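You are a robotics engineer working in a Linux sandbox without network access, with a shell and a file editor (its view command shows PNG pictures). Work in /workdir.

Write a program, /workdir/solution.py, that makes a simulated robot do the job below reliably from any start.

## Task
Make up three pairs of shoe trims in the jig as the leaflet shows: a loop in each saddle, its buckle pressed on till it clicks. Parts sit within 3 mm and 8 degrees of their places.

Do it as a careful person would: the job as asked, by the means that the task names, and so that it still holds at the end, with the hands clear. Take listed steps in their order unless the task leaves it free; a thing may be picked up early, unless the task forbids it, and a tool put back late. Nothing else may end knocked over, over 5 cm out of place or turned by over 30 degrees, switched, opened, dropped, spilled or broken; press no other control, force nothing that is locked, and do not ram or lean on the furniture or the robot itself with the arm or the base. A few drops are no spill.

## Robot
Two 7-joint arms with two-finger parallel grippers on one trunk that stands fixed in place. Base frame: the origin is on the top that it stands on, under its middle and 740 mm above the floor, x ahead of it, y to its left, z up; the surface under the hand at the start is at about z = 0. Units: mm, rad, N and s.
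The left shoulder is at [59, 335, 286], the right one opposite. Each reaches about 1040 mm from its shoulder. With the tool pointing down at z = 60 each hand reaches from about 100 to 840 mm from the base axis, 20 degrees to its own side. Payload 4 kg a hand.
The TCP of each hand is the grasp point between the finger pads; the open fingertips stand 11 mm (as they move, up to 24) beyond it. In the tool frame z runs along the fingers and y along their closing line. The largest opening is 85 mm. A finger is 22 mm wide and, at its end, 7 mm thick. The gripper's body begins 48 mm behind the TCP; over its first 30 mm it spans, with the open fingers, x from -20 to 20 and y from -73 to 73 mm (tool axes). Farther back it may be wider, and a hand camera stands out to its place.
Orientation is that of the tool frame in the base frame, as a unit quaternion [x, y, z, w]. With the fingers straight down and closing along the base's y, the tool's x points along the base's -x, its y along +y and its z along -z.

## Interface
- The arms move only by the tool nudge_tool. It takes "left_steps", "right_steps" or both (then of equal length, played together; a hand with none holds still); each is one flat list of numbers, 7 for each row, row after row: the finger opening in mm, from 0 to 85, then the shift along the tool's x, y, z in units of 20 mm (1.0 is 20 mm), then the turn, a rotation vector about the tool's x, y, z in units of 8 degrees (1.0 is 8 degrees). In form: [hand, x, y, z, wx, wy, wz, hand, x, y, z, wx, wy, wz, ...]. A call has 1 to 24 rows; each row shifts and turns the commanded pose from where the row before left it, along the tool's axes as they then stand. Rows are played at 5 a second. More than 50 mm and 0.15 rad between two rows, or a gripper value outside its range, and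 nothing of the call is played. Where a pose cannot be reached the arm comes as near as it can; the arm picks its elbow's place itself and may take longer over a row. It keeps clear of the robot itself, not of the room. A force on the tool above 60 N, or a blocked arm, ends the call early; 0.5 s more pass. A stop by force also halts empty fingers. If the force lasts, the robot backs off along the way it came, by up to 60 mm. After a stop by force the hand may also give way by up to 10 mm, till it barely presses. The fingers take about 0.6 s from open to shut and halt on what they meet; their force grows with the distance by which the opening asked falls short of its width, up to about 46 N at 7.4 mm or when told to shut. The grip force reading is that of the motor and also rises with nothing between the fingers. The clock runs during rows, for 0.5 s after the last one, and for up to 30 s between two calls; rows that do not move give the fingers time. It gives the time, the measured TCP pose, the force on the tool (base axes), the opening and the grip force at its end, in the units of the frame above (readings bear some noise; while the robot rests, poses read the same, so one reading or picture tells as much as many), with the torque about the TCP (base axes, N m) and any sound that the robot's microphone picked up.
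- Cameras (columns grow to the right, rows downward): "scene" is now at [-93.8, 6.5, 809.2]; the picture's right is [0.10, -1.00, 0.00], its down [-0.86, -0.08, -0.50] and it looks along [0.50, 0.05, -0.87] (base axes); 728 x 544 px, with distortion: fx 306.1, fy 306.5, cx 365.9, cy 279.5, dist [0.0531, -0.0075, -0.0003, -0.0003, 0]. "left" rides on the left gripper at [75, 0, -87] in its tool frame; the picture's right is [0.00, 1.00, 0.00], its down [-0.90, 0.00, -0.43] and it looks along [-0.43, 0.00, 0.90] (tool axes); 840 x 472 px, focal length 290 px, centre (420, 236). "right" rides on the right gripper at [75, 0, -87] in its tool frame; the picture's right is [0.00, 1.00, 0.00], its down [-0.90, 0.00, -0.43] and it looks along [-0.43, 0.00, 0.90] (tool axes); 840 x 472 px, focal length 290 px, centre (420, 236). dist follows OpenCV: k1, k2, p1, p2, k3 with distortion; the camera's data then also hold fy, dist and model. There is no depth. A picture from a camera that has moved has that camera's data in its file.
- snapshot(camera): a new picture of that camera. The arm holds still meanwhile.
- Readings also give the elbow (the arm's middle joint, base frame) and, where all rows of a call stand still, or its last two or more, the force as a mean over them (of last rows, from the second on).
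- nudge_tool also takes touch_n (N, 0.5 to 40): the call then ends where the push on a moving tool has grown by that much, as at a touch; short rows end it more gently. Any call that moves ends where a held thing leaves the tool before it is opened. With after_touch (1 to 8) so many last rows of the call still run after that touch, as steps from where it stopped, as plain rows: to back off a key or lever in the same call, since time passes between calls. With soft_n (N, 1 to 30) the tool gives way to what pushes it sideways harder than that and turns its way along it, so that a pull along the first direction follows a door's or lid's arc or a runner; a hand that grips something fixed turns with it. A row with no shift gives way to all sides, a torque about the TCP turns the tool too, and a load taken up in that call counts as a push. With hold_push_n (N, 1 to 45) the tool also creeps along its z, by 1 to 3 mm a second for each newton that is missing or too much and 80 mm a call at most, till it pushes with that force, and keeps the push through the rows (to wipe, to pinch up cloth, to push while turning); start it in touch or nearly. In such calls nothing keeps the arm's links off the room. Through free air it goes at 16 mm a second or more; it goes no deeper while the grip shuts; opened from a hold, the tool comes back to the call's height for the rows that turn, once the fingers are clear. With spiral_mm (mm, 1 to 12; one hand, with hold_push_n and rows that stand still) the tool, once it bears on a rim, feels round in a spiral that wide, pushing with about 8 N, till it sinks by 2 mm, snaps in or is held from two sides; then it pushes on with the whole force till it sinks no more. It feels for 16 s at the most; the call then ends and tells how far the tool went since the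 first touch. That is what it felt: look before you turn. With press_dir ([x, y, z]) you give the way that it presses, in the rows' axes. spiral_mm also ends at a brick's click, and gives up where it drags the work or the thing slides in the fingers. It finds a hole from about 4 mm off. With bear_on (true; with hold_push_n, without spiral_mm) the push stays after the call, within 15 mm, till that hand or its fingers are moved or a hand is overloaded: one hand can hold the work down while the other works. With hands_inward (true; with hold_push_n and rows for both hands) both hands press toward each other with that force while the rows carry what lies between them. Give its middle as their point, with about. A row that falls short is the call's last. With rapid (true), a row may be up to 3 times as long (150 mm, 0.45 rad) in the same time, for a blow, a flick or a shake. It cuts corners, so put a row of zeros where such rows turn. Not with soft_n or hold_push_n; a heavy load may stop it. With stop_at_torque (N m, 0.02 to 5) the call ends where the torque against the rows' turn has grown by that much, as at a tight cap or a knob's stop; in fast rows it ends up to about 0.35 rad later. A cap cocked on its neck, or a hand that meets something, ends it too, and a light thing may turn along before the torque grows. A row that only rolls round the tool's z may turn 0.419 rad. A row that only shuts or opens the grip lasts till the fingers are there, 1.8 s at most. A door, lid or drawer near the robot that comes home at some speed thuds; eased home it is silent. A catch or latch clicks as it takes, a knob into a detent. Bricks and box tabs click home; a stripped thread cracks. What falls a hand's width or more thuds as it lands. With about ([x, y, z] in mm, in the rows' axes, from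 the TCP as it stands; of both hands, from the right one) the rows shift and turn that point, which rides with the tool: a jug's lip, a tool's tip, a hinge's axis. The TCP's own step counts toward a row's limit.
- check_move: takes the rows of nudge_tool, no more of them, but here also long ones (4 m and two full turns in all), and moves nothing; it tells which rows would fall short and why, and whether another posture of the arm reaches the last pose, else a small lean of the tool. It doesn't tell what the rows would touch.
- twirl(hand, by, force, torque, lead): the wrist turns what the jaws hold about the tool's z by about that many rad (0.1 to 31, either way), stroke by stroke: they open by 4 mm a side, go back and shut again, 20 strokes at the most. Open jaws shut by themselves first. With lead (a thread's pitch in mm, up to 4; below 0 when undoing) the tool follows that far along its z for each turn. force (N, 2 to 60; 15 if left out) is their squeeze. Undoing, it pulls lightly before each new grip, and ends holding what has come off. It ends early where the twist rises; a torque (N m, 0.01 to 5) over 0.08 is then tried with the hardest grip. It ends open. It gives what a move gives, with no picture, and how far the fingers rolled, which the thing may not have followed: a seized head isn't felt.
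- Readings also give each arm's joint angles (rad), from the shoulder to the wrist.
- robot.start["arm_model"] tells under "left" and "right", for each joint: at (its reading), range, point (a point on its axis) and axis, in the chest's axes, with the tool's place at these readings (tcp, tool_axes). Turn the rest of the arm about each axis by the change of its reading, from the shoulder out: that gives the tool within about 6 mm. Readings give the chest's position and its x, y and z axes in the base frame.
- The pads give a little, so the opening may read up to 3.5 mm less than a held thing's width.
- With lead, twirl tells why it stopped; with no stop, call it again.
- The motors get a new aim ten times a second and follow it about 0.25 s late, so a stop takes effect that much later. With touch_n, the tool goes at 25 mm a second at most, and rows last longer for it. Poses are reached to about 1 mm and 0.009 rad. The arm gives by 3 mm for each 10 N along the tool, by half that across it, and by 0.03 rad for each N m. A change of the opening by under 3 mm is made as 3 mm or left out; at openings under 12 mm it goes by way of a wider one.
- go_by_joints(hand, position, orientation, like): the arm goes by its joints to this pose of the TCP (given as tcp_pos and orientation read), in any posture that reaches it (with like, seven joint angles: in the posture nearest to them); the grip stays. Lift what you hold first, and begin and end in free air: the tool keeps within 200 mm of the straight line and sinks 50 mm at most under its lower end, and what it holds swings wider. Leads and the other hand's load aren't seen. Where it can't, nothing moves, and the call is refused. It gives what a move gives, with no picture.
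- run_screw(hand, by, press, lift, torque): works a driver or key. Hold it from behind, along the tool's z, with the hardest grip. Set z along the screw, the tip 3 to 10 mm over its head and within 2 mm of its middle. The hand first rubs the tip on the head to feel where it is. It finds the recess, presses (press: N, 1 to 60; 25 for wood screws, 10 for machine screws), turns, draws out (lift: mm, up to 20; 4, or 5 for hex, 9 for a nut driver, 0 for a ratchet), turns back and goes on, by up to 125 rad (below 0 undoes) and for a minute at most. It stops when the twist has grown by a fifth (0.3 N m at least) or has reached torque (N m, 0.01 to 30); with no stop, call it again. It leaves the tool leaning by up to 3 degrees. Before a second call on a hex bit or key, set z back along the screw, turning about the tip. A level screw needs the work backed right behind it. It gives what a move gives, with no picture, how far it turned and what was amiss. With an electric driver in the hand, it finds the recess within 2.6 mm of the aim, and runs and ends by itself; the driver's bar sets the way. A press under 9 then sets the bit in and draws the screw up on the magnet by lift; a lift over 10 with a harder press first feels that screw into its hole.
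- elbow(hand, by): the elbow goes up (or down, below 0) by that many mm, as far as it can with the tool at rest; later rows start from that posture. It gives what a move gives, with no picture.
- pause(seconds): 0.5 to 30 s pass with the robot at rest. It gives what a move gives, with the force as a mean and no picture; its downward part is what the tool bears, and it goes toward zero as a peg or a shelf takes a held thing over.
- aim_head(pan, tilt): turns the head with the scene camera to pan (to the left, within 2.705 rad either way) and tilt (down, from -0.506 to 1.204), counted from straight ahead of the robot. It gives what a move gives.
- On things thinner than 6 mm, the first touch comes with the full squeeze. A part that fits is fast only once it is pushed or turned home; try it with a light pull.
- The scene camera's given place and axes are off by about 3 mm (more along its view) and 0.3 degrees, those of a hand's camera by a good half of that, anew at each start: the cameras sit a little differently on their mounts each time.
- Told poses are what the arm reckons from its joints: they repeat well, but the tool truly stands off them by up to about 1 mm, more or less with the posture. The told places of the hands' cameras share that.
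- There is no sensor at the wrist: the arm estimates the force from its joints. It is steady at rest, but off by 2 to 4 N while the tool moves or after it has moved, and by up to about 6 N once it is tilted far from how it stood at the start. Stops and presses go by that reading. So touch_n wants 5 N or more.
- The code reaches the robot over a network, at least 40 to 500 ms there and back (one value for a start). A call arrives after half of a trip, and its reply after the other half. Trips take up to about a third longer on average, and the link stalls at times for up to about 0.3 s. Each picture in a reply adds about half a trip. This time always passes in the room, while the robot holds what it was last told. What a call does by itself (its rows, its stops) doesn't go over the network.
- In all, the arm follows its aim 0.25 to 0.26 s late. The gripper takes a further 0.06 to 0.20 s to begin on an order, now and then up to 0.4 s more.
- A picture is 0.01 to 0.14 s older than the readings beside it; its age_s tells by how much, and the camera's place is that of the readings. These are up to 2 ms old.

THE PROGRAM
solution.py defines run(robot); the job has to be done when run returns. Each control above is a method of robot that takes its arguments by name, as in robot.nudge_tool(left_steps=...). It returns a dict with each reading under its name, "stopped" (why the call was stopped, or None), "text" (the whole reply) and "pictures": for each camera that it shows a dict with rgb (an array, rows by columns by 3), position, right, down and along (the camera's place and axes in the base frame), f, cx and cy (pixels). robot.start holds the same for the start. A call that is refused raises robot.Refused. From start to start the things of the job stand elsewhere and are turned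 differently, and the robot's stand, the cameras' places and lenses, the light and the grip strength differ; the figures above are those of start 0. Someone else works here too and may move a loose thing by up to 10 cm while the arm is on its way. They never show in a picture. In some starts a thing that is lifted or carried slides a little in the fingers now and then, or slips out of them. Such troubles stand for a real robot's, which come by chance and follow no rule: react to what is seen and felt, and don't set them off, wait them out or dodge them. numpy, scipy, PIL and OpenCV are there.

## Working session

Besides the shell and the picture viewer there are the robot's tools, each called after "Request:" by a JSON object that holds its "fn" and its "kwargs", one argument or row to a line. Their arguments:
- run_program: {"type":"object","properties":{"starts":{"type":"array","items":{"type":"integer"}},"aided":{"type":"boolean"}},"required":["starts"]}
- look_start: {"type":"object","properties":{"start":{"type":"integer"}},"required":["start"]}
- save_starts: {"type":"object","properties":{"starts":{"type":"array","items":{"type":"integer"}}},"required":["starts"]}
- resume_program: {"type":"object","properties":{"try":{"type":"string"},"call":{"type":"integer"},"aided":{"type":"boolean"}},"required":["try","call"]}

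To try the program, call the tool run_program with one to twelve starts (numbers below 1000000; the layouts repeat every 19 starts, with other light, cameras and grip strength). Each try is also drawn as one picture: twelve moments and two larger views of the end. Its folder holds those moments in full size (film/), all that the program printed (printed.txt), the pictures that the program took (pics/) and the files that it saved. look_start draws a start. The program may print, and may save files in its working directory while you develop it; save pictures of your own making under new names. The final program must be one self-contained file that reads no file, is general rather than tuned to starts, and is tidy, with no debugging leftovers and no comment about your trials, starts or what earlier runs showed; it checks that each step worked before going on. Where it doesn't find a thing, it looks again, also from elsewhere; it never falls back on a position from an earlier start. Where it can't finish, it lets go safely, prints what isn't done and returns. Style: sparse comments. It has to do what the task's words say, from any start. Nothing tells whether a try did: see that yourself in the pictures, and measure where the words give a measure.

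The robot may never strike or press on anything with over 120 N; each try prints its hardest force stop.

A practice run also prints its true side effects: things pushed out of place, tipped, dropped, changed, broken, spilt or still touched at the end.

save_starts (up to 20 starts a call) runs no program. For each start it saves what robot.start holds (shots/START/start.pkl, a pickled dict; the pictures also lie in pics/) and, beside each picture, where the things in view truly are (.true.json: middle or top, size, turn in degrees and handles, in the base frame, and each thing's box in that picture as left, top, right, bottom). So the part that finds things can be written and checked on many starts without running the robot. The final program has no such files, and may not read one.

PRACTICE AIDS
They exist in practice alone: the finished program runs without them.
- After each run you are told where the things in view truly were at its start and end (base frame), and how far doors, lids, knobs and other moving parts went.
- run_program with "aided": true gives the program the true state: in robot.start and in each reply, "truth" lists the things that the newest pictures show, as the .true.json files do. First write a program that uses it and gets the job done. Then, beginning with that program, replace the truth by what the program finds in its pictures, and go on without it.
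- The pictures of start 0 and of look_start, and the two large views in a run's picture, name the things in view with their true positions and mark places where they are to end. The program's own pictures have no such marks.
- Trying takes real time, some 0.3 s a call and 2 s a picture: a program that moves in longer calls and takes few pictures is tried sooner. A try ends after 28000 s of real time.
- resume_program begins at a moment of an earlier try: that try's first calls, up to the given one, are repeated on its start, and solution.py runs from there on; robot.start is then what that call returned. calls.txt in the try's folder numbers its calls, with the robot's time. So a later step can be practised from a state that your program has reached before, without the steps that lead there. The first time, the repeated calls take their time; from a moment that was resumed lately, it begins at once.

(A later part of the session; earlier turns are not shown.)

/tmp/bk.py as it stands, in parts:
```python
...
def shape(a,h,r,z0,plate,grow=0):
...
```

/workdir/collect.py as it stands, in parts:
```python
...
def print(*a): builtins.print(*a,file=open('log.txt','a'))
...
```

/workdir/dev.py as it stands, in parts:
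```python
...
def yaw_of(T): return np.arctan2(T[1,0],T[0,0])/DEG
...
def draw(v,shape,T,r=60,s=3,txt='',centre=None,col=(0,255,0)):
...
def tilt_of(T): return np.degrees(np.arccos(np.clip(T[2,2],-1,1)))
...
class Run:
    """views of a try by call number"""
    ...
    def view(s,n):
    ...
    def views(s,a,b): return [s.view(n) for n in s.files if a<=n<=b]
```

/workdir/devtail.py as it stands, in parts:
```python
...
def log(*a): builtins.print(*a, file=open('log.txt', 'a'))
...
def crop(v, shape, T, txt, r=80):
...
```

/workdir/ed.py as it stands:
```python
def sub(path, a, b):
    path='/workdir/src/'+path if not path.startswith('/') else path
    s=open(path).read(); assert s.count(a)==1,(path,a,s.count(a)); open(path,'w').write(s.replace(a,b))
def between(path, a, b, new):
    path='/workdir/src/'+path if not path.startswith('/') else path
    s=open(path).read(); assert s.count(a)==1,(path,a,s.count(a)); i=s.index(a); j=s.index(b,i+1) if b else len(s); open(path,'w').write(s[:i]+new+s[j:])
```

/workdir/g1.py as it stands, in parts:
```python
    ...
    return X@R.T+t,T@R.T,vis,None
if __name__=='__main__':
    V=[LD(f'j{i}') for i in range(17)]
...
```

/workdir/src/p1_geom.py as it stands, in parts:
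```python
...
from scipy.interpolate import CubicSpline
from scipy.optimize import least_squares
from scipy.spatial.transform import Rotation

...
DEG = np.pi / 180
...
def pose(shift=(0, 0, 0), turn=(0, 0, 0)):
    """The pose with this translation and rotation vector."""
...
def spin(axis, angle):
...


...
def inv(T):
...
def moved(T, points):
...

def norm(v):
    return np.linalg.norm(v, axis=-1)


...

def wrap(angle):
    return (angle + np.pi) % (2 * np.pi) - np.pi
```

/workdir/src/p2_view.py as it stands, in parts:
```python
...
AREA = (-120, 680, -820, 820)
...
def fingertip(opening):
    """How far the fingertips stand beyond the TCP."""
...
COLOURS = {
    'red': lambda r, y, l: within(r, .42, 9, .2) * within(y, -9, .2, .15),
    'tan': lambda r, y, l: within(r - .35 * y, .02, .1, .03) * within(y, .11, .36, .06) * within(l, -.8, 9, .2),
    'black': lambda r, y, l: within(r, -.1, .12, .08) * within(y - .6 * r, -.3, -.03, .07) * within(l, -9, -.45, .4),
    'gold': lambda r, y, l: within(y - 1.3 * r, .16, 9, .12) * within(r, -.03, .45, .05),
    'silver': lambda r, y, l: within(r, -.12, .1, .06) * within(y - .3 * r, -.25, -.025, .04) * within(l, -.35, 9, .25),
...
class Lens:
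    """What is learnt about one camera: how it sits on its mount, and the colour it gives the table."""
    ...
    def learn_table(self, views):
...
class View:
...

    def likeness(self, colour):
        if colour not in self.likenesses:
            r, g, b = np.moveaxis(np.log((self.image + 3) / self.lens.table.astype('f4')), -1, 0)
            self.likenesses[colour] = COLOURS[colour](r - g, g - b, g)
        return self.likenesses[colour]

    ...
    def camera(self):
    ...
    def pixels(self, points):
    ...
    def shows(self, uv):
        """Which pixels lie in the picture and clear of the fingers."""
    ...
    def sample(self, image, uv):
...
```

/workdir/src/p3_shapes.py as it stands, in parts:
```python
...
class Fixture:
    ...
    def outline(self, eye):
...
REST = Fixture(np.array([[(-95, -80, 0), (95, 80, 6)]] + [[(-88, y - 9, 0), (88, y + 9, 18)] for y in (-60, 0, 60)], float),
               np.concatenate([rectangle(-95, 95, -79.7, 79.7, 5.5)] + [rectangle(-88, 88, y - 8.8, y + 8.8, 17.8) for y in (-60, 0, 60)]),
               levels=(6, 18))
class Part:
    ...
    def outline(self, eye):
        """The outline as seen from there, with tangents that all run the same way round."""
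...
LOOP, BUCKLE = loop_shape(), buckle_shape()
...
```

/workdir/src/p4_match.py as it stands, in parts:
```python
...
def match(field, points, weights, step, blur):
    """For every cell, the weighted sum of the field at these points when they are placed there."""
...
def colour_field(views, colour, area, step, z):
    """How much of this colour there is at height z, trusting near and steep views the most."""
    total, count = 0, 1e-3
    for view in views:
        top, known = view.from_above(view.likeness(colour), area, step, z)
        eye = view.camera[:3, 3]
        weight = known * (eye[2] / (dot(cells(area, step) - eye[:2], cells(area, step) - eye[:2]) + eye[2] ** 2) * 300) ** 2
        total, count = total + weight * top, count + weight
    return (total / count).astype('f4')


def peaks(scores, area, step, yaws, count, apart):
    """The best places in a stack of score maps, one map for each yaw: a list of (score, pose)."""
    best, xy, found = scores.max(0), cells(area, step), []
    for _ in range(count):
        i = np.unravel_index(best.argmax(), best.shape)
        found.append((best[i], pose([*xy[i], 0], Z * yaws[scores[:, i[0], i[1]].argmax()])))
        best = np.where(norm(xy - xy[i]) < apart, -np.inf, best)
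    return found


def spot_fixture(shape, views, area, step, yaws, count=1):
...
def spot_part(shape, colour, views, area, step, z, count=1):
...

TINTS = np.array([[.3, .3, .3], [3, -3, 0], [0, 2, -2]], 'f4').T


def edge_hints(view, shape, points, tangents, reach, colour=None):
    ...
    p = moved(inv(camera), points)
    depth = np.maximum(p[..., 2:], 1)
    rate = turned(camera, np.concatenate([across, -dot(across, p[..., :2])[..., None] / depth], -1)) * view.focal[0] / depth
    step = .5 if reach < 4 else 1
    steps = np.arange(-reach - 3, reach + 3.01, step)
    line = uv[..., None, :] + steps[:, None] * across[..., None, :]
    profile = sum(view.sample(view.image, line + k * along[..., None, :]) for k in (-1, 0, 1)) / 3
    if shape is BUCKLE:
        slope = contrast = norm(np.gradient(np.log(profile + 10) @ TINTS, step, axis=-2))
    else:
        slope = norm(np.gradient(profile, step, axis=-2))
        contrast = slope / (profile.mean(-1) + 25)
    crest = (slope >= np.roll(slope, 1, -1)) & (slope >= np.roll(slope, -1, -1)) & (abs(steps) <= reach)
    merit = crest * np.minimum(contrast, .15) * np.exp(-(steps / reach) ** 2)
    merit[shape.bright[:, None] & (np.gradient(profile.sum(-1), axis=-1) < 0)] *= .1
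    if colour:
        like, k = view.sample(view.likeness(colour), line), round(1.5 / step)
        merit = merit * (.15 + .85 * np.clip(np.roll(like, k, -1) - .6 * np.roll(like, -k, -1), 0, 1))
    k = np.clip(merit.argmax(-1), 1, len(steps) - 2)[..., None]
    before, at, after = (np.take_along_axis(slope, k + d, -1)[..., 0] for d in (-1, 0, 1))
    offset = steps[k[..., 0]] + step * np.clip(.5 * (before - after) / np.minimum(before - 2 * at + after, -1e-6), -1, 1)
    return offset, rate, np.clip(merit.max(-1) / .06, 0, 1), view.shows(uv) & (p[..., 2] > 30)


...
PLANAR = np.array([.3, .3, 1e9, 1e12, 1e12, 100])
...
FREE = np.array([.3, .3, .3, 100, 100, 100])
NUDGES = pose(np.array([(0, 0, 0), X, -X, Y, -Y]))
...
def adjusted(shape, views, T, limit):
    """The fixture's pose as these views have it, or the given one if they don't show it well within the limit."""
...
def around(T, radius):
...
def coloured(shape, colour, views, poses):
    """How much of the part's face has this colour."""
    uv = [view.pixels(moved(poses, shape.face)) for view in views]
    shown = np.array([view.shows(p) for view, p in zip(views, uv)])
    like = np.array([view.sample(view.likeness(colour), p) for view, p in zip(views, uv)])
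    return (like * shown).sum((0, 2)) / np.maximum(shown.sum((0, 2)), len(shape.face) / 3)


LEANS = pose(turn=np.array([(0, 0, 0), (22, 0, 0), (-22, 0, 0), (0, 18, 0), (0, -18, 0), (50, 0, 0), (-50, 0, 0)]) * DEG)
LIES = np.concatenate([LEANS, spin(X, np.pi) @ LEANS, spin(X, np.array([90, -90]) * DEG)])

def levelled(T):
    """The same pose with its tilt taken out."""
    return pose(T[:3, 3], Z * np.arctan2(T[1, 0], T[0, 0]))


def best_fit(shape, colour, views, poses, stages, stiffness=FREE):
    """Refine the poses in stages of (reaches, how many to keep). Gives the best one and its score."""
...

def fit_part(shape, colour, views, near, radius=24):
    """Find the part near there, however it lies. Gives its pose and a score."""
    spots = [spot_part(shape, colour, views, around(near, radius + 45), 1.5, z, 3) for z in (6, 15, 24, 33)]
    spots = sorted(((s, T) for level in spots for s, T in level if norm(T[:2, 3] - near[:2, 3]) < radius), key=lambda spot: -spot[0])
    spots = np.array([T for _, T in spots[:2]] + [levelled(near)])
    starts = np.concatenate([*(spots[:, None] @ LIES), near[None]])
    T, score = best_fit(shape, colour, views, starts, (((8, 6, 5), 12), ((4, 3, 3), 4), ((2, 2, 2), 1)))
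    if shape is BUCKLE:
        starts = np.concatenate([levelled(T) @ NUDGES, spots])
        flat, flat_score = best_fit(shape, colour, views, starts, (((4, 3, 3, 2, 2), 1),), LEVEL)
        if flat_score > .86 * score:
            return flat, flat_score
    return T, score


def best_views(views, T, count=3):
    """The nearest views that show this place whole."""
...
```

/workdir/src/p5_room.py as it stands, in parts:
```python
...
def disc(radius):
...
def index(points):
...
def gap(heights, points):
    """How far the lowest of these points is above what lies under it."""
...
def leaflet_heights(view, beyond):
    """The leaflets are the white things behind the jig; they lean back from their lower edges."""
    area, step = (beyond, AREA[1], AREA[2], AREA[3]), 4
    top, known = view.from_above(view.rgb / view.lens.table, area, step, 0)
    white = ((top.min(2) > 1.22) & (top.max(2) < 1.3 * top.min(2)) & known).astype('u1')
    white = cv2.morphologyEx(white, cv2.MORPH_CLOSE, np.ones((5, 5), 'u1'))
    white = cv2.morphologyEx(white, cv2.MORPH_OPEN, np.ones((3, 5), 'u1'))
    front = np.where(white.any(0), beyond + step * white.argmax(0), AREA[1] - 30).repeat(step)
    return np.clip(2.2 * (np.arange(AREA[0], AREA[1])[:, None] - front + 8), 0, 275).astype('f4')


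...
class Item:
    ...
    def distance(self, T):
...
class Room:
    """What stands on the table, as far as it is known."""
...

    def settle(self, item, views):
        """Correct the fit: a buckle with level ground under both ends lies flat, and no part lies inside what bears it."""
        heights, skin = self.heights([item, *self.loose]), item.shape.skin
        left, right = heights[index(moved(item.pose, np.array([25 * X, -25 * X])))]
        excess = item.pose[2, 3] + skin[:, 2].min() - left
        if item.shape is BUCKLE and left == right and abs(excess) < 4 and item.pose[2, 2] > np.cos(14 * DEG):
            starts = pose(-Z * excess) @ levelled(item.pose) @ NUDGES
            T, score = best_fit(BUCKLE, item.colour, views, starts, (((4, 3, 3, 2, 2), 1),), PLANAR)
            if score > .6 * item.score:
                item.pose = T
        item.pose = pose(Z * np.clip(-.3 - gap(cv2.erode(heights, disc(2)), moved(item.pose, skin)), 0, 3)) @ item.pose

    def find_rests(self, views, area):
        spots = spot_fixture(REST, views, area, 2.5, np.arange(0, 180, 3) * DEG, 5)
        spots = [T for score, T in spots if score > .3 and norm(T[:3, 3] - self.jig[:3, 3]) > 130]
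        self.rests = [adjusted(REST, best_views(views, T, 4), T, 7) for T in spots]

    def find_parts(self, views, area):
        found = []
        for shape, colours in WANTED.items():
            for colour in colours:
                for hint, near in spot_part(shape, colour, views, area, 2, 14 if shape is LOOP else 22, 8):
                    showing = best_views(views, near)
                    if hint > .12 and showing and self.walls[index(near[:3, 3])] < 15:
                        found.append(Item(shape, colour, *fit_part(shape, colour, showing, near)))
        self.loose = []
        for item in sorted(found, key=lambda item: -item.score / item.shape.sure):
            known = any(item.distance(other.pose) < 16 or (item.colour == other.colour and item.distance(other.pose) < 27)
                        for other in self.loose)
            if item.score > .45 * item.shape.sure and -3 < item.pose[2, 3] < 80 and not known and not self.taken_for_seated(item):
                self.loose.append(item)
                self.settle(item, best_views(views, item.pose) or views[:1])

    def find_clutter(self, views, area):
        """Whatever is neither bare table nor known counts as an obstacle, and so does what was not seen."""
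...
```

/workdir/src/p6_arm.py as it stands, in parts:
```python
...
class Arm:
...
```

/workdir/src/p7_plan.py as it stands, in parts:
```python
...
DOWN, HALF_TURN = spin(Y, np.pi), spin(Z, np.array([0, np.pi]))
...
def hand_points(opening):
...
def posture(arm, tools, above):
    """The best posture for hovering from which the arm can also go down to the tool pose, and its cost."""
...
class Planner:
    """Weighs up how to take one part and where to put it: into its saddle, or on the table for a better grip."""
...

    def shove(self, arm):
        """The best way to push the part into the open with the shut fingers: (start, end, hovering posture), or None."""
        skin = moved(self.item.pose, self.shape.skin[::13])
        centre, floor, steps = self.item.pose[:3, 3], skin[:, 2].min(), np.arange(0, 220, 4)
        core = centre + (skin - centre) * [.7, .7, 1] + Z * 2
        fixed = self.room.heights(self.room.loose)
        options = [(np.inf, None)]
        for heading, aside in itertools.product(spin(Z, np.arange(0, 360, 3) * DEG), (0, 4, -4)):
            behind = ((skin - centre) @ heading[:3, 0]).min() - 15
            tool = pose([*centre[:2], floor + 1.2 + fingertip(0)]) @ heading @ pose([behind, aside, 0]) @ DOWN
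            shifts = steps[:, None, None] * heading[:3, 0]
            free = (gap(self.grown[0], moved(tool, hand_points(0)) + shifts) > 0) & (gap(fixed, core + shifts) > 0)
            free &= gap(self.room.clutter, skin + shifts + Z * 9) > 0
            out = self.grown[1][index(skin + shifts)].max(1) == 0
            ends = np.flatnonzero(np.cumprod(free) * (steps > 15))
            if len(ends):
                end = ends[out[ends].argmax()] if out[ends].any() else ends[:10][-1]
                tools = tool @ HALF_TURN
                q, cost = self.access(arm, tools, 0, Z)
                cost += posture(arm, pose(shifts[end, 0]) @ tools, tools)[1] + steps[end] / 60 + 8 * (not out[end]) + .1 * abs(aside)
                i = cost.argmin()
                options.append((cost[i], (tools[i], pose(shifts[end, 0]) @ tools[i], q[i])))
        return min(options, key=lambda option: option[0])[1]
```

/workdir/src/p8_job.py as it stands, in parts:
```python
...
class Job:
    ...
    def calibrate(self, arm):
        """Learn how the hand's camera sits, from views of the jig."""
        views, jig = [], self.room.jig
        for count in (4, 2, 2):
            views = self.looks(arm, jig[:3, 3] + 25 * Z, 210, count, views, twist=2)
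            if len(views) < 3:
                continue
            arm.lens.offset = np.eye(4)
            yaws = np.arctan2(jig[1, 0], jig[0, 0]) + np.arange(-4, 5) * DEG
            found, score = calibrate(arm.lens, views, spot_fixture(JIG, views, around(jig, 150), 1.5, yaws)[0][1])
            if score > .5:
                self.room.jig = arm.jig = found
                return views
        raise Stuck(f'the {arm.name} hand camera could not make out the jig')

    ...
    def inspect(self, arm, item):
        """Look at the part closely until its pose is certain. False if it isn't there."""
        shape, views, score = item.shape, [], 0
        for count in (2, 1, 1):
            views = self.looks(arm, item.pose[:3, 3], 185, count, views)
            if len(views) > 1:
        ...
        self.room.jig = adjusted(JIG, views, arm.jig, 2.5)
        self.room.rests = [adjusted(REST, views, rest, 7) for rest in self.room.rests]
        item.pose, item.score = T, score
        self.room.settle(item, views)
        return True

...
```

View /workdir/v/a.png

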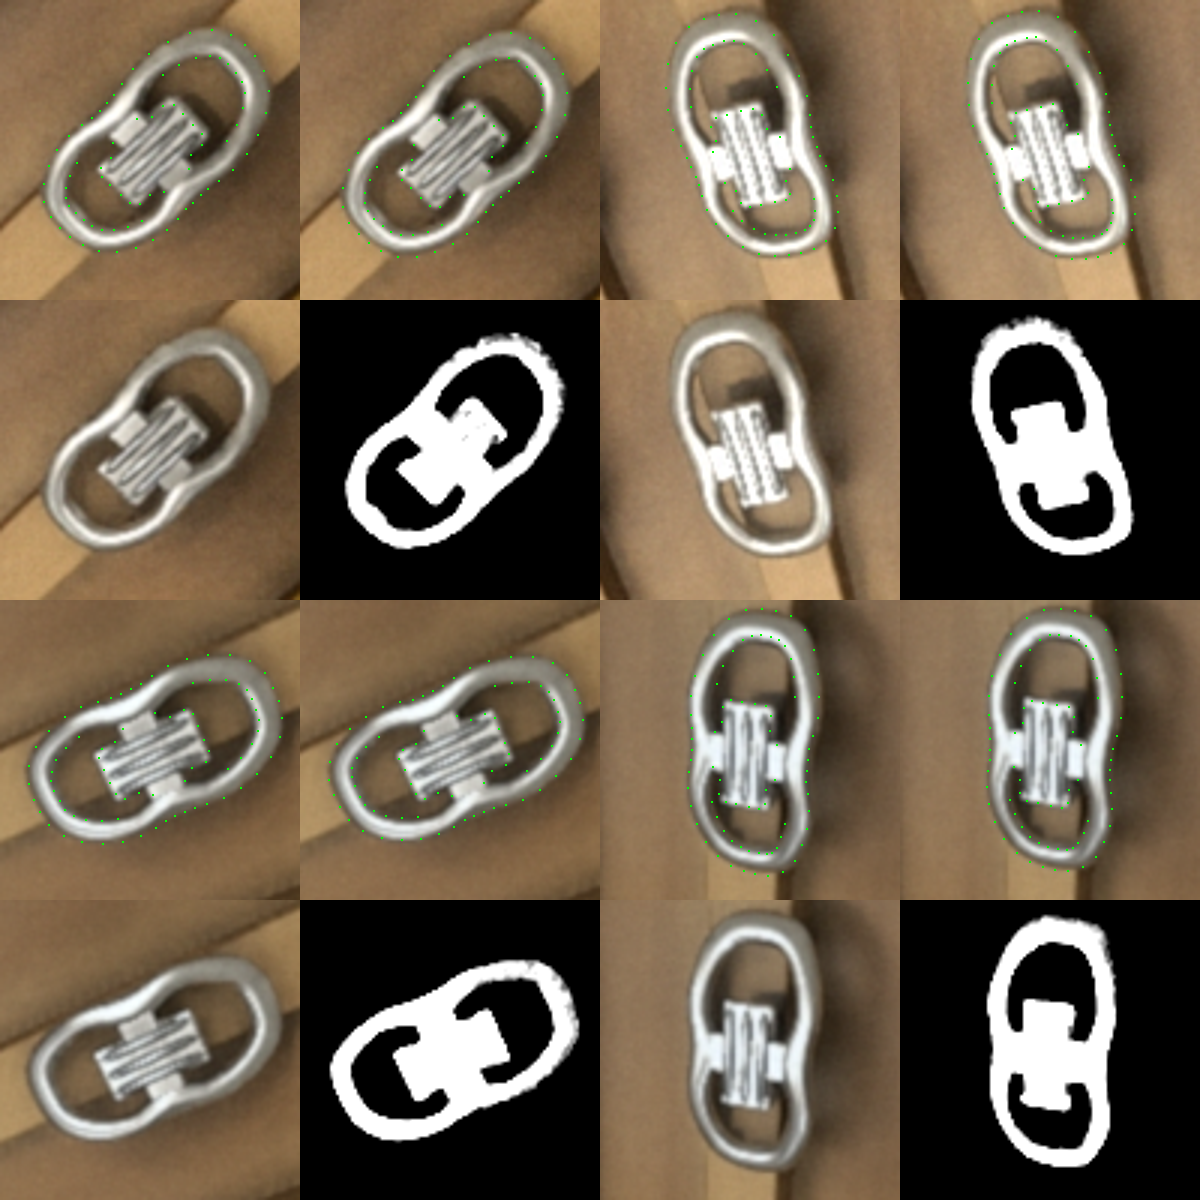

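```bash
cd /workdir && cat > /tmp/b1.py <<'E'
exec(open('/workdir/dev.py').read())
import re
out=[]
for name in [d for d in sorted(os.listdir('runs')) if d[:3] in('024','027') and os.path.exists(f'runs/{d}/calls.txt')]:
    try: r=Run(name)
    except Exception as e: print(name,'skip',e); continue
    L=open(f'runs/{name}/log.txt').read().split('\n')
    for a,b in zip(L,L[1:]):
        m=re.match(r'#(\d+) t\d+ choose (\w+) buckle',a); k=re.match(r'\s+#(\d+) inspect (\w+) ([\d.]+) \[(.*?)\] y(\S+) t(\S+) err \[(.*?)\] (\S+) tilt (\d+)',b)
        if m and k and k[9]=='0':
            c=np.array(k[4].split(),float)-np.array(k[7].split(),float); V=[v for v in r.views(int(m[1])+1,int(k[1])) if v.arm==k[2]][:2]
            if abs(c[2]-23)>1 or len(V)<2: continue
            c[2]=22.65; T=pose(c,Z*(float(k[5])-float(k[8]))*DEG); W=[]
            for v in V:
                u=v.pixels(T[None,:3,3])[0].astype(int); x0,y0=np.maximum(u-130,0); v.rgb=v.rgb[y0:y0+260,x0:x0+260].copy(); v.image=v.image[y0:y0+260,x0:x0+260].copy(); v.centre=v.centre-[x0,y0]; W.append(v)
            out.append((name,m[2],T,[dict(v.__dict__,lens=v.lens.__dict__) for v in W]))
pickle.dump(out,open('/tmp/buck.pkl','wb')); print(len(out))
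E
python /tmp/b1.py; cat > /tmp/b2.py <<'E'
exec(open('/workdir/dev.py').read())
def load():
    D=[]
    for name,c,T,W in pickle.load(open('/tmp/buck.pkl','rb')):
        V=[]
        for w in W:
            v=View.__new__(View); v.__dict__.update(w); l=Lens(); l.__dict__.update(w['lens']); v.lens=l; V.append(v)
        D.append((name,c,T,V))
    return D
def bench(D,tag):
    for col in ('silver','gold','black'):
        R=[]
        for name,c,T,V in D:
            if c!=col: continue
            Tf,sf=best_fit(BUCKLE,c,V,T@NUDGES,(((4,3,3,2,2),1),),PLANAR)
            F,s=best_fit(BUCKLE,c,V,T@LEANS[:5],(((6,5,4,3,3,2,2),1),),FREE)
            wrong=best_fit(BUCKLE,c,V,T@spin(X,np.pi)@LEANS[:5],(((6,5,4,3,3,2,2),1),),FREE)[1]
            R.append((sf,s,tilt_of(F),abs(F[2,3]-22.65),norm((Tf-T)[:2,3]),s-wrong))
        R=np.array(R); print(tag,col,len(R),'flat min/10%%/med %.2f %.2f %.2f'%tuple(np.percentile(R[:,0],[0,10,50])),'free %.2f %.2f'%(R[:,1].min(),np.median(R[:,1])),'tilt %.1f %.1f'%(np.median(R[:,2]),R[:,2].max()),'dz %.1f %.1f'%(np.median(R[:,3]),R[:,3].max()),'xy %.2f'%R[:,4].mean(),'margin %.2f %.2f'%(R[:,5].min(),np.median(R[:,5])),flush=True)
src=open('/workdir/src/p4_match.py').read()
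def variant(*subs):
    s=src
    for a,b in subs: assert a in s,a; s=s.replace(a,b)
    exec(s,globals())
if __name__=='__main__':
    D=load(); bench(D,'base')
    variant(('- .6 * np.roll','- .95 * np.roll')); bench(D,'out.95')
    variant(('- .6 * np.roll','- .95 * np.roll'),('(.15 + .85 *','(.06 + .94 *')); bench(D,'out.95 .06')
    variant(('[.3, .3, .3], [3','[.12, .12, .12], [3')); bench(D,'lum.12')
    variant(('[.3, .3, .3], [3','[.12, .12, .12], [3'),('- .6 * np.roll','- .9 * np.roll')); bench(D,'lum.12 .9')
E
python /tmp/b2.py
```

```text
93
base silver 32 flat min/10%/med 0.20 0.23 0.41 free 0.19 0.51 tilt 3.5 8.3 dz 0.6 2.0 xy 1.04 margin -0.18 0.13
base gold 31 flat min/10%/med 0.44 0.48 0.57 free 0.48 0.58 tilt 2.1 6.5 dz 0.6 2.1 xy 0.97 margin 0.10 0.15
base black 30 flat min/10%/med 0.33 0.43 0.56 free 0.47 0.57 tilt 1.4 6.6 dz 0.3 2.9 xy 1.13 margin 0.11 0.19
out.95 silver 32 flat min/10%/med 0.20 0.24 0.40 free 0.19 0.50 tilt 3.3 6.8 dz 0.6 1.9 xy 1.04 margin -0.18 0.13
out.95 gold 31 flat min/10%/med 0.41 0.46 0.52 free 0.45 0.55 tilt 2.0 6.4 dz 0.7 2.1 xy 0.98 margin 0.07 0.16
out.95 black 30 flat min/10%/med 0.33 0.44 0.56 free 0.47 0.57 tilt 1.3 6.9 dz 0.3 3.0 xy 1.13 margin 0.12 0.20
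out.95 .06 silver 32 flat min/10%/med 0.19 0.23 0.39 free 0.19 0.48 tilt 3.5 6.8 dz 0.6 2.0 xy 1.04 margin -0.18 0.15
out.95 .06 gold 31 flat min/10%/med 0.38 0.42 0.49 free 0.43 0.52 tilt 2.0 6.8 dz 0.7 2.1 xy 0.98 margin 0.08 0.16
out.95 .06 black 30 flat min/10%/med 0.28 0.40 0.52 free 0.44 0.54 tilt 1.6 7.4 dz 0.3 3.1 xy 1.14 margin 0.11 0.21
lum.12 silver 32 flat min/10%/med 0.23 0.32 0.49 free 0.35 0.55 tilt 3.1 6.3 dz 0.4 1.8 xy 1.09 margin 0.05 0.19
lum.12 gold 31 flat min/10%/med 0.41 0.48 0.55 free 0.47 0.56 tilt 2.2 8.8 dz 0.7 2.1 xy 0.97 margin 0.07 0.14
lum.12 black 30 flat min/10%/med 0.16 0.21 0.36 free 0.27 0.50 tilt 2.5 6.5 dz 0.7 3.9 xy 1.15 margin 0.03 0.16
lum.12 .9 silver 32 flat min/10%/med 0.23 0.33 0.49 free 0.35 0.56 tilt 3.0 6.3 dz 0.4 1.7 xy 1.11 margin 0.02 0.19
lum.12 .9 gold 31 flat min/10%/med 0.38 0.45 0.51 free 0.43 0.54 tilt 2.3 8.9 dz 0.7 2.2 xy 0.97 margin 0.07 0.16
lum.12 .9 black 30 flat min/10%/med 0.16 0.20 0.34 free 0.27 0.50 tilt 2.6 6.7 dz 0.7 3.9 xy 1.15 margin -0.00 0.16
```

```bash
cd /workdir && cat > /tmp/b3.py <<'E'
exec(open('/tmp/b2.py').read().split("if __name__")[0].replace("for col in ('silver','gold','black')","for col in COLS"))
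D=load(); COLS=['silver']
T0='[[.3, .3, .3], [3, -3, 0], [0, 2, -2]]'
for t in ('[[.06,.06,.06],[3,-3,0],[0,2,-2]]','[[0,0,0],[3,-3,0],[0,2,-2]]','[[.1,.1,.1],[5,-5,0],[0,3.5,-3.5]]','[[.1,.1,.1],[4,0,-4],[0,0,0]]','[[.03,.03,.03],[4,0,-4],[0,0,0]]','[[.15,.15,.15],[6,0,-6],[0,0,0]]'):
    variant((T0,t)); bench(D,t)
variant((T0,'[[.1,.1,.1],[4,0,-4],[0,0,0]]'),('np.minimum(contrast, .15)','np.minimum(contrast, .3)')); bench(D,'cap.3')
variant((T0,'[[.1,.1,.1],[4,0,-4],[0,0,0]]'),('np.minimum(contrast, .15)','np.minimum(contrast, .09)')); bench(D,'cap.09')
E
python /tmp/b3.py
```

```text
[[.06,.06,.06],[3,-3,0],[0,2,-2]] silver 32 flat min/10%/med 0.22 0.36 0.48 free 0.36 0.55 tilt 3.2 6.3 dz 0.4 1.7 xy 1.12 margin 0.08 0.19
[[0,0,0],[3,-3,0],[0,2,-2]] silver 32 flat min/10%/med 0.22 0.37 0.48 free 0.37 0.55 tilt 3.3 6.2 dz 0.4 1.7 xy 1.14 margin 0.08 0.19
[[.1,.1,.1],[5,-5,0],[0,3.5,-3.5]] silver 32 flat min/10%/med 0.23 0.34 0.49 free 0.37 0.55 tilt 3.3 6.2 dz 0.5 1.7 xy 1.11 margin 0.08 0.18
[[.1,.1,.1],[4,0,-4],[0,0,0]] silver 32 flat min/10%/med 0.24 0.36 0.48 free 0.35 0.55 tilt 3.4 6.2 dz 0.5 1.7 xy 1.13 margin 0.06 0.18
[[.03,.03,.03],[4,0,-4],[0,0,0]] silver 32 flat min/10%/med 0.26 0.36 0.48 free 0.36 0.55 tilt 3.3 6.1 dz 0.4 1.7 xy 1.14 margin 0.06 0.19
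[[.15,.15,.15],[6,0,-6],[0,0,0]] silver 32 flat min/10%/med 0.22 0.35 0.48 free 0.33 0.55 tilt 3.4 6.2 dz 0.4 1.7 xy 1.13 margin 0.03 0.17
cap.3 silver 32 flat min/10%/med 0.24 0.39 0.52 free 0.45 0.57 tilt 3.1 6.1 dz 0.4 1.7 xy 1.12 margin 0.09 0.19
cap.09 silver 32 flat min/10%/med 0.24 0.33 0.41 free 0.33 0.51 tilt 3.5 6.4 dz 0.5 1.6 xy 1.18 margin 0.05 0.15
```

```bash
cd /workdir && cat > /tmp/b3.py <<'E'
exec(open('/tmp/b2.py').read().split("if __name__")[0].replace("for col in ('silver','gold','black')","for col in COLS"))
D=load(); COLS=['silver']
T0='[[.3, .3, .3], [3, -3, 0], [0, 2, -2]]'
for cap in ('.3','.5'):
  COLS=['silver']; variant((T0,'[[.12,.12,.12],[3,-3,0],[0,2,-2]]'),('np.minimum(contrast, .15)',f'np.minimum(contrast, {cap})')); bench(D,'.12 cap'+cap)
  COLS=['gold','black']; variant(('np.minimum(contrast, .15)',f'np.minimum(contrast, {cap})')); bench(D,'.3 cap'+cap)
E
python /tmp/b3.py
```

```text
.12 cap.3 silver 32 flat min/10%/med 0.26 0.35 0.51 free 0.39 0.57 tilt 3.1 6.3 dz 0.5 1.7 xy 1.10 margin 0.06 0.19
.3 cap.3 gold 31 flat min/10%/med 0.48 0.51 0.59 free 0.52 0.60 tilt 1.8 3.5 dz 0.7 2.1 xy 0.97 margin 0.10 0.17
.3 cap.3 black 30 flat min/10%/med 0.35 0.51 0.60 free 0.51 0.61 tilt 1.2 3.0 dz 0.3 2.9 xy 1.14 margin 0.11 0.20
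.12 cap.5 silver 32 flat min/10%/med 0.25 0.35 0.51 free 0.39 0.57 tilt 3.1 6.3 dz 0.4 1.8 xy 1.09 margin 0.06 0.19
.3 cap.5 gold 31 flat min/10%/med 0.50 0.53 0.59 free 0.54 0.62 tilt 1.7 3.8 dz 0.6 2.1 xy 0.97 margin 0.10 0.16
.3 cap.5 black 30 flat min/10%/med 0.35 0.53 0.61 free 0.53 0.63 tilt 1.2 3.8 dz 0.2 2.9 xy 1.14 margin 0.13 0.21
```

```bash
cd /workdir && cat > /tmp/e2.py <<'E'
exec(open('/workdir/ed.py').read())
sub('p4_match.py', "TINTS = np.array([[.3, .3, .3], [3, -3, 0], [0, 2, -2]], 'f4').T\n", '''def tints(colour):
    """Weights for lightness and two hues. Silver's highlights would outshine its outline."""
    return np.array([[.12 if colour == 'silver' else .3] * 3, [3, -3, 0], [0, 2, -2]], 'f4').T
''')
sub('p4_match.py', "@ TINTS, step", "@ tints(colour), step")
sub('p4_match.py', "np.minimum(contrast, .15)", "np.minimum(contrast, .3 if shape is BUCKLE else .15)")
# likeness maps as bytes
sub('p2_view.py', "self.likenesses[colour] = COLOURS[colour](r - g, g - b, g)", "self.likenesses[colour] = (255 * COLOURS[colour](r - g, g - b, g)).astype('u1')")
sub('p2_view.py', "    def likeness(self, colour):\n", '''    def likeness(self, colour):
        """How like this colour each pixel is, from 0 to 255."""
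''')
sub('p4_match.py', "total + weight * top, count + weight", "total + weight * top / 255, count + weight")
sub('p4_match.py', "view.sample(view.likeness(colour), line), round", "view.sample(view.likeness(colour), line) / 255, round")
sub('p4_match.py', "[view.sample(view.likeness(colour), p) for view", "[view.sample(view.likeness(colour), p) / 255 for view")
between('p5_room.py', '    def settle(', '    def find_rests(', '''    def settle(self, item, views):
        """Correct the fit: a buckle on level ground lies flat, and no part lies inside what bears it."""
        heights, skin = self.heights([item, *self.loose]), item.shape.skin
        if item.shape is BUCKLE and abs(item.pose[2, 2]) > np.cos(14 * DEG):
            face_up = item.pose[2, 2] > 0
            flat = levelled(item.pose) @ spin(X, 0 if face_up else np.pi)
            ground = heights[index(moved(flat, np.array([X, -X]) * (25 if face_up else 6)))]
            excess = moved(flat, skin)[:, 2].min() - ground[0]
            if ground[0] == ground[1] and abs(excess) < 4.5:
                item.pose = best_fit(BUCKLE, item.colour, views, pose(-Z * excess) @ flat @ NUDGES, (((4, 3, 3, 2, 2), 1),), PLANAR)[0]
        item.pose = pose(Z * np.clip(-.3 - gap(cv2.erode(heights, disc(2)), moved(item.pose, skin)), 0, 3)) @ item.pose

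''')
E
python /tmp/e2.py; cat >> dev.py <<'E'
def rebuild(name,a,b):
    """room from the survey views of a try"""
    r=Run(name); st=pickle.load(open(f'/workdir/shots/{int(name.split("start")[1])%19}/start.pkl','rb'))
    sc=View(st['pictures']['scene'],Lens()); sc.lens.learn_table([sc]); jig=r.jigs['right']; room=Room(sc,jig); V=r.views(a,b); jy=int(jig[1,3]); area=(20,580,max(jy-560,-800),min(jy+560,800))
    room.find_rests(V,area); room.find_parts(V,area); room.find_clutter(V,area)
    class F: start=st
    return r,room,[Arm(F,'left'),Arm(F,'right')],V
def plan_image(room,area,s=2):
    h=room.heights(); im=np.dstack([np.clip(h*6,0,255)]*3); im[room.clutter>0,0]=160
    i,j=index(np.array([area[0],area[2]])); im=im[i:i+area[1]-area[0],j:j+area[3]-area[2]][::-1,::-1]
    return Image.fromarray(im.astype('u1')).resize((im.shape[1]*s,im.shape[0]*s),0)
E
cat > /tmp/t5.py <<'E'
exec(open('/workdir/dev.py').read())
r,room,arms,V=rebuild('027_start6',534,554)
for i in room.loose: print(i.shape.name,i.colour,i.pose[:3,3],round(yaw_of(i.pose)),round(tilt_of(i.pose)),round(i.score,2))
plan_image(room,(60,560,-480,120)).save('v/a.png')
pickle.dump((room.jig,room.rests,room.clutter),open('/tmp/r6.pkl','wb'))
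E
python /tmp/t5.py
```

```text
buckle black [354.22  64.05  35.34] 1 0 0.69
loop red [264.65 -62.92  33.77] 0 1 0.91
buckle gold [356.78 -63.45  40.98] 0 0 0.53
buckle silver [353.67  -0.29  35.22] -1 0 0.5
buckle gold [ 313.05 -313.63   22.65] 168 0 0.48
loop black [268.47   1.77  32.78] 1 2 0.69
buckle silver [ 319.57 -282.65    9.8 ] 163 180 0.42
loop black [429.35 493.5   23.68] 89 166 0.55
loop black [431.08 553.77  23.68] 89 168 0.53
buckle black [429.37 525.32  28.27] 88 0 0.27
loop tan [266.06  65.05  32.67] 0 2 0.31
```

View /workdir/v/a.png

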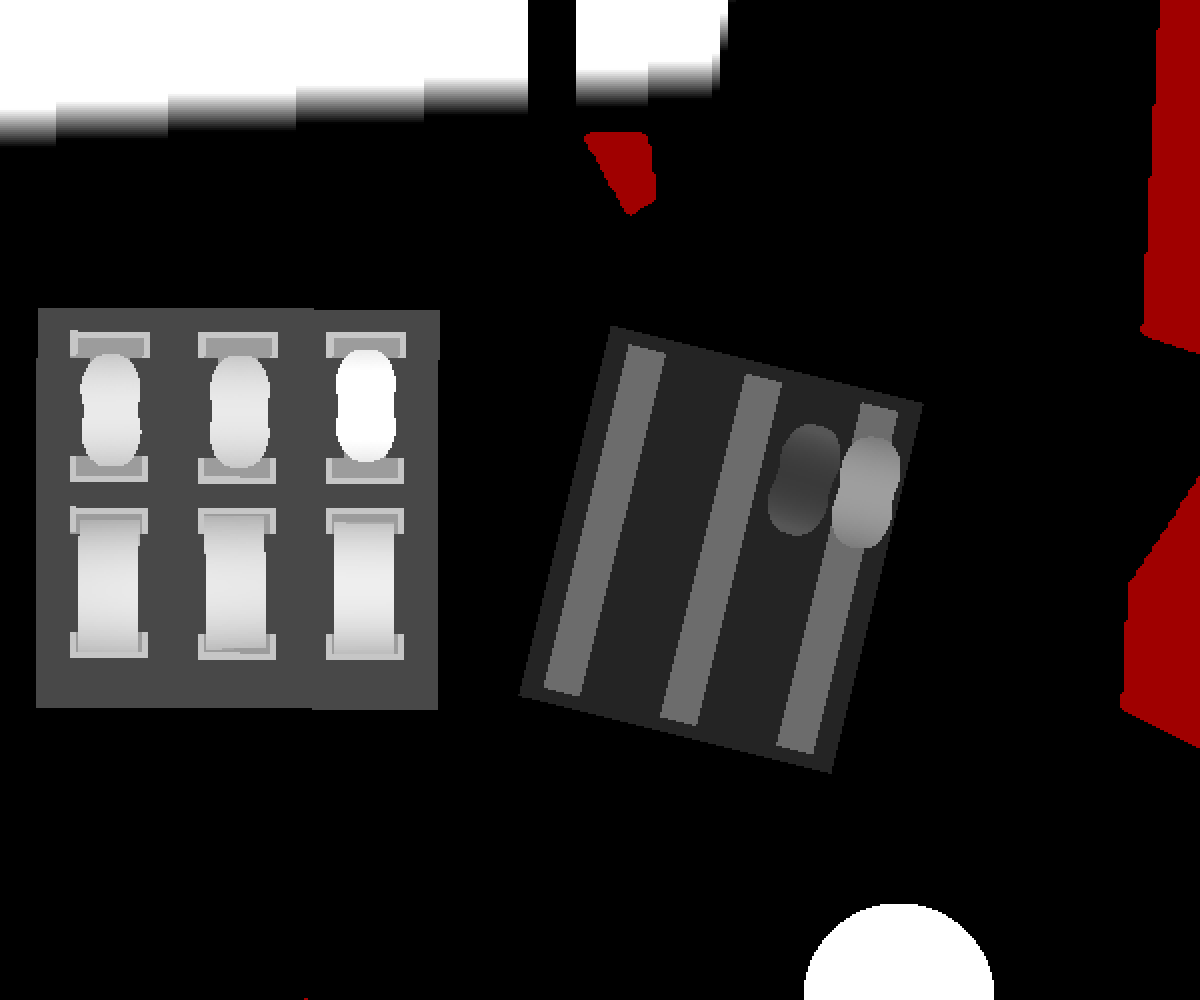

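```bash
cd /workdir && cat > /tmp/e3.py <<'E'
exec(open('/workdir/ed.py').read())
sub('p5_room.py', "if ground[0] == ground[1] and abs(excess) < 4.5:", "if ground[0] == ground[1] < 20 and abs(excess) < 4.5:")
sub('p5_room.py', """    front = np.where(white.any(0), beyond + step * white.argmax(0), AREA[1] - 30).repeat(step)
""", """    front = grey_opening(np.where(white.any(0), beyond + step * white.argmax(0), AREA[1] - 30), 25).repeat(step)
""")
sub('p1_geom.py', "from scipy.optimize import least_squares\n", "from scipy.ndimage import grey_opening\n")
sub('p5_room.py', "    def find_parts(", '''    def follow_rests(self, views, item):
        """Note where the rests near this part now stand; what lies on them has moved with them."""
        for rest in self.rests:
            if item.distance(rest) < 160:
                (score, T), = spot_fixture(REST, views, around(rest, 140), 2.5, yaw(rest) + np.arange(-9, 10, 3) * DEG)
                T = adjusted(REST, views, T if score > .3 and norm(T[:3, 3] - rest[:3, 3]) < 35 else rest, 7)
                for other in self.loose:
                    if (abs((inv(rest) @ other.pose)[:2, 3]) < REST.boxes[0, 1, :2]).all():
                        other.pose = T @ inv(rest) @ other.pose
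                rest[:] = T

    def find_parts(''')
sub('p1_geom.py', "def norm(v):", "def yaw(T):\n    return np.arctan2(T[1, 0], T[0, 0])\n\n\ndef norm(v):")
between('p1_geom.py', "\n\ndef wrap(", None, "")
sub('p4_match.py', "Z * np.arctan2(T[1, 0], T[0, 0]))", "Z * yaw(T))")
sub('p4_match.py', "one map for each yaw", "one map for each yaw")
sub('p8_job.py', "np.arctan2(jig[1, 0], jig[0, 0])", "yaw(jig)")
sub('p8_job.py', "        self.room.rests = [adjusted(REST, views, rest, 7) for rest in self.room.rests]\n", "        self.room.follow_rests(views, item)\n")
between('p7_plan.py', "    def shove(", None, '''    def shove(self, arm):
        """The best way to push the part into the open with the shut fingers: (start, end, hovering posture), or None."""
        skin, steps = moved(self.item.pose, self.shape.skin[::29]), np.arange(0, 220, 4)
        centre, floor = self.item.pose[:3, 3], skin[:, 2].min()
        core, fixed = centre + (skin - centre) * [.6, .6, 1] + Z * 2, self.room.heights(self.room.loose)
        pushes = []
        for heading in spin(Z, np.arange(0, 360, 2) * DEG):
            shifts = steps[:, None, None] * heading[:3, 0]
            way = (gap(fixed, core + shifts) > 0) & (gap(self.room.clutter, skin + shifts + Z * 9) > 0)
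            out = self.grown[1][index(skin + shifts)].max(1) == 0
            behind = ((skin - centre) @ heading[:3, 0]).min() - 15
            for aside in (0, 3, -3, 6, -6, 9, -9):
                tool = pose([*centre[:2], floor + 1.2 + fingertip(0)]) @ heading @ pose([behind, aside, 0]) @ DOWN
                hand = moved(tool, hand_points(0)) + shifts
                ends = np.flatnonzero(np.cumprod(way & (gap(self.grown[0], hand) > 0)) * (steps > 15))
                if len(ends):
                    end = ends[out[ends].argmax()] if out[ends].any() else ends[:10][-1]
                    cost = steps[end] / 60 + 8 * (not out[end]) + .1 * abs(aside) + (gap(self.grown[1], hand[:end]) < 0).mean()
                    pushes += [(cost, start, pose(shifts[end, 0]) @ start) for start in tool @ HALF_TURN]
        if not pushes:
            return None
        cost, starts, ends = map(np.array, zip(*pushes))
        q, access = self.access(arm, starts, 0, Z)
        cost += access + posture(arm, ends, starts)[1]
        return (starts[cost.argmin()], ends[cost.argmin()], q[cost.argmin()]) if cost.min() < np.inf else None
''')
E
python /tmp/e3.py; grep -n "least_squares\|wrap(" src/*.py; cat > /tmp/t5.py <<'E'
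exec(open('/workdir/dev.py').read())
r,room,arms,V=rebuild('027_start6',534,554)
it=[i for i in room.loose if i.pose[2,2]<-.9 and i.colour=='silver'][0]
for a in arms:
    t0=time.time(); p=Planner(room,arms,it,4,[]).shove(a); print(p and (p[0][:3,3],p[1][:3,3],yaw_of(p[0])),time.time()-t0)
r=Run('027_start10'); V=r.views(403,406); T0=pose([300,-187,24],Z*24*DEG)
T,s=fit_part(BUCKLE,'silver',V,T0); print(T[:3,3],tilt_of(T),s)
S=r.views(407,427); W=best_views(S,T0); T2,s=fit_part(BUCKLE,'silver',W,T0); print(T2[:3,3],tilt_of(T2),s)
print([(round(float(h),2),T[:2,3]) for h,T in spot_part(BUCKLE,'silver',S,(20,580,-500,600),2,22,8)])
Image.fromarray(np.hstack([np.array(draw(v,BUCKLE,T,r=50,s=3)) for v in V+W[:2]])).save('v/a.png')
E
python /tmp/t5.py
```

```text
(array([ 277.91, -273.79,   31.  ]), array([ 360.07, -291.26,   31.  ]), np.float64(167.99999999999997)) 0.6870393753051758
(array([ 360.73, -291.54,   31.  ]), array([ 344.77, -290.42,   31.  ]), np.float64(-4.000000000000012)) 0.7484056949615479
[ 300.64 -188.28   12.73] 174.81958050001552 0.06575226510193109
[ 298.12 -193.21   24.61] 67.32476977067785 0.19659193512338463
[(0.49, array([354.,  46.])), (0.39, array([ 482., -110.])), (0.38, array([552., 136.])), (0.37, array([234., 474.])), (0.36, array([234., 544.])), (0.34, array([564.,  28.])), (0.33, array([502., 220.])), (0.32, array([566., 246.]))]
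```

View /workdir/v/a.png

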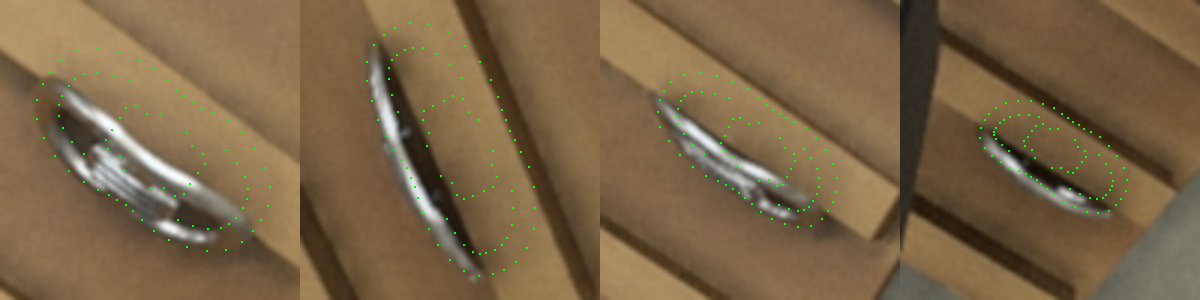

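```bash
cd /workdir && cat > /tmp/e4.py <<'E'
exec(open('/workdir/ed.py').read())
sub('p4_match.py', "def fit_part(", '''def blob(colour, views, near, radius):
    """The middle and the long axis of the space near there that has this colour in all views."""
    across = np.arange(-radius - 30, radius + 31, 2)
    points = np.stack(np.meshgrid(near[0, 3] + across, near[1, 3] + across, np.arange(0, 64, 2)), -1)
    like = np.min([view.sample(cv2.dilate(view.likeness(colour), None), view.pixels(points)) for view in views], 0) / 255
    points, like, centre = points[like > .3], like[like > .3], near[:3, 3]
    for _ in range(4):
        weights = like * np.exp(-(norm(points - centre) / 34) ** 4)
        if weights.sum() < 5:
            return near
        centre = weights @ points / weights.sum()
    along = np.linalg.eigh(np.cov((points - centre)[:, :2].T, aweights=weights))[1][:, 1]
    return pose(centre, Z * np.arctan2(along[1], along[0]))


def fit_part(''')
sub('p4_match.py', "starts = np.concatenate([*(spots[:, None] @ LIES), near[None]])", "starts = np.concatenate([*(spots[:, None] @ LIES), blob(colour, views, near, radius) @ ROLLS, near[None]])")
sub('p4_match.py', "LIES = np.concatenate([LEANS, spin(X, np.pi) @ LEANS, spin(X, np.array([90, -90]) * DEG)])", "LIES = np.concatenate([LEANS, spin(X, np.pi) @ LEANS])\nROLLS = spin(X, np.arange(0, 360, 18) * DEG)")
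E
python /tmp/e4.py; cat > /tmp/t5.py <<'E'
exec(open('/workdir/dev.py').read())
r=Run('027_start10'); V=r.views(403,406); T0=pose([300,-187,24],Z*24*DEG)
B=blob('silver',V,T0,24); print(B[:3,3],yaw_of(B))
t0=time.time(); T,s=fit_part(BUCKLE,'silver',V,T0); print(T[:3,3],tilt_of(T),s,time.time()-t0)
S=r.views(407,427); W=best_views(S,T0); T2,s=fit_part(BUCKLE,'silver',W,T0); print(T2[:3,3],tilt_of(T2),s)
print(best_fit(BUCKLE,'silver',V+W,np.array([T,T2]),(((4,3,3,2,2),1),)))
Image.fromarray(np.hstack([np.array(draw(v,BUCKLE,T,r=50,s=3)) for v in V+W[:2]])).save('v/a.png')
E
python /tmp/t5.py
```

```text
[ 302.4  -194.86   21.44] -157.12371820146606
[ 302.43 -194.02   21.26] 62.17719931937206 0.23381276737632148 0.25608181953430176
[ 299.74 -193.63   25.05] 61.786149992383734 0.18107772563549476
(array([[  -0.92,    0.18,    0.36,  302.41],
       [  -0.4 ,   -0.43,   -0.81, -193.82],
       [   0.01,   -0.89,    0.46,   22.09],
       [   0.  ,    0.  ,    0.  ,    1.  ]]), np.float64(0.15679210383933245))
```

View /workdir/v/a.png

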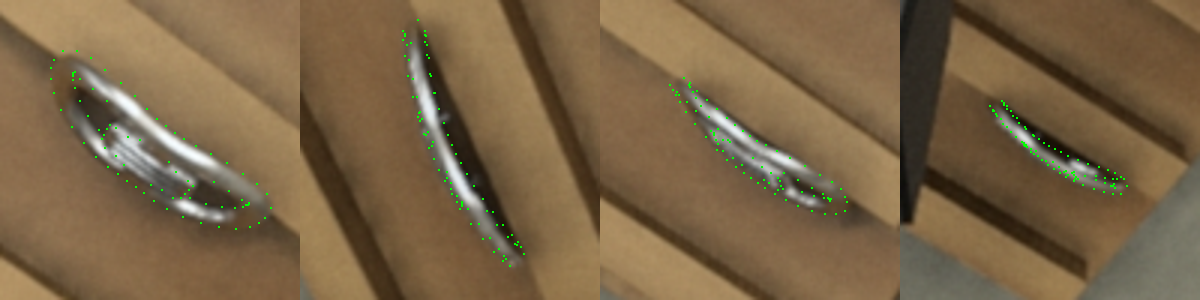

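```bash
cd /workdir && cat > /tmp/t6.py <<'E'
exec(open('/workdir/dev.py').read())
r=Run('027_start11'); best=[]
J=r.jigs['right']
for n in list(r.files)[:120]:
    v=r.view(n); e=v.camera[:3,3]-J[:3,3]; 
    if v.shows(v.pixels(J[None,:3,3]+20*Z))[0] and norm(e)<260: best.append((np.degrees(np.arctan2(norm(e[:2]),e[2])),n))
best.sort(); print(best[-8:])
ims=[]
for _,n in best[-6::3]:
    v=r.view(n); u=v.pixels(J[None,:3,3]+20*Z)[0].astype(int); ims.append(np.array(Image.fromarray(v.rgb).crop((u[0]-150,u[1]-110,u[0]+150,u[1]+130)).resize((750,600),Image.BICUBIC)))
Image.fromarray(np.hstack(ims)).save('v/a.png')
E
python /tmp/t6.py
```

```text
[(np.float64(40.81278756759188), 365), (np.float64(41.49781663395404), 360), (np.float64(41.52855915811588), 414), (np.float64(42.37044992053743), 208), (np.float64(43.389209379639155), 392), (np.float64(43.68337346489248), 172), (np.float64(44.70037436201766), 167), (np.float64(47.743928293317914), 234)]
```

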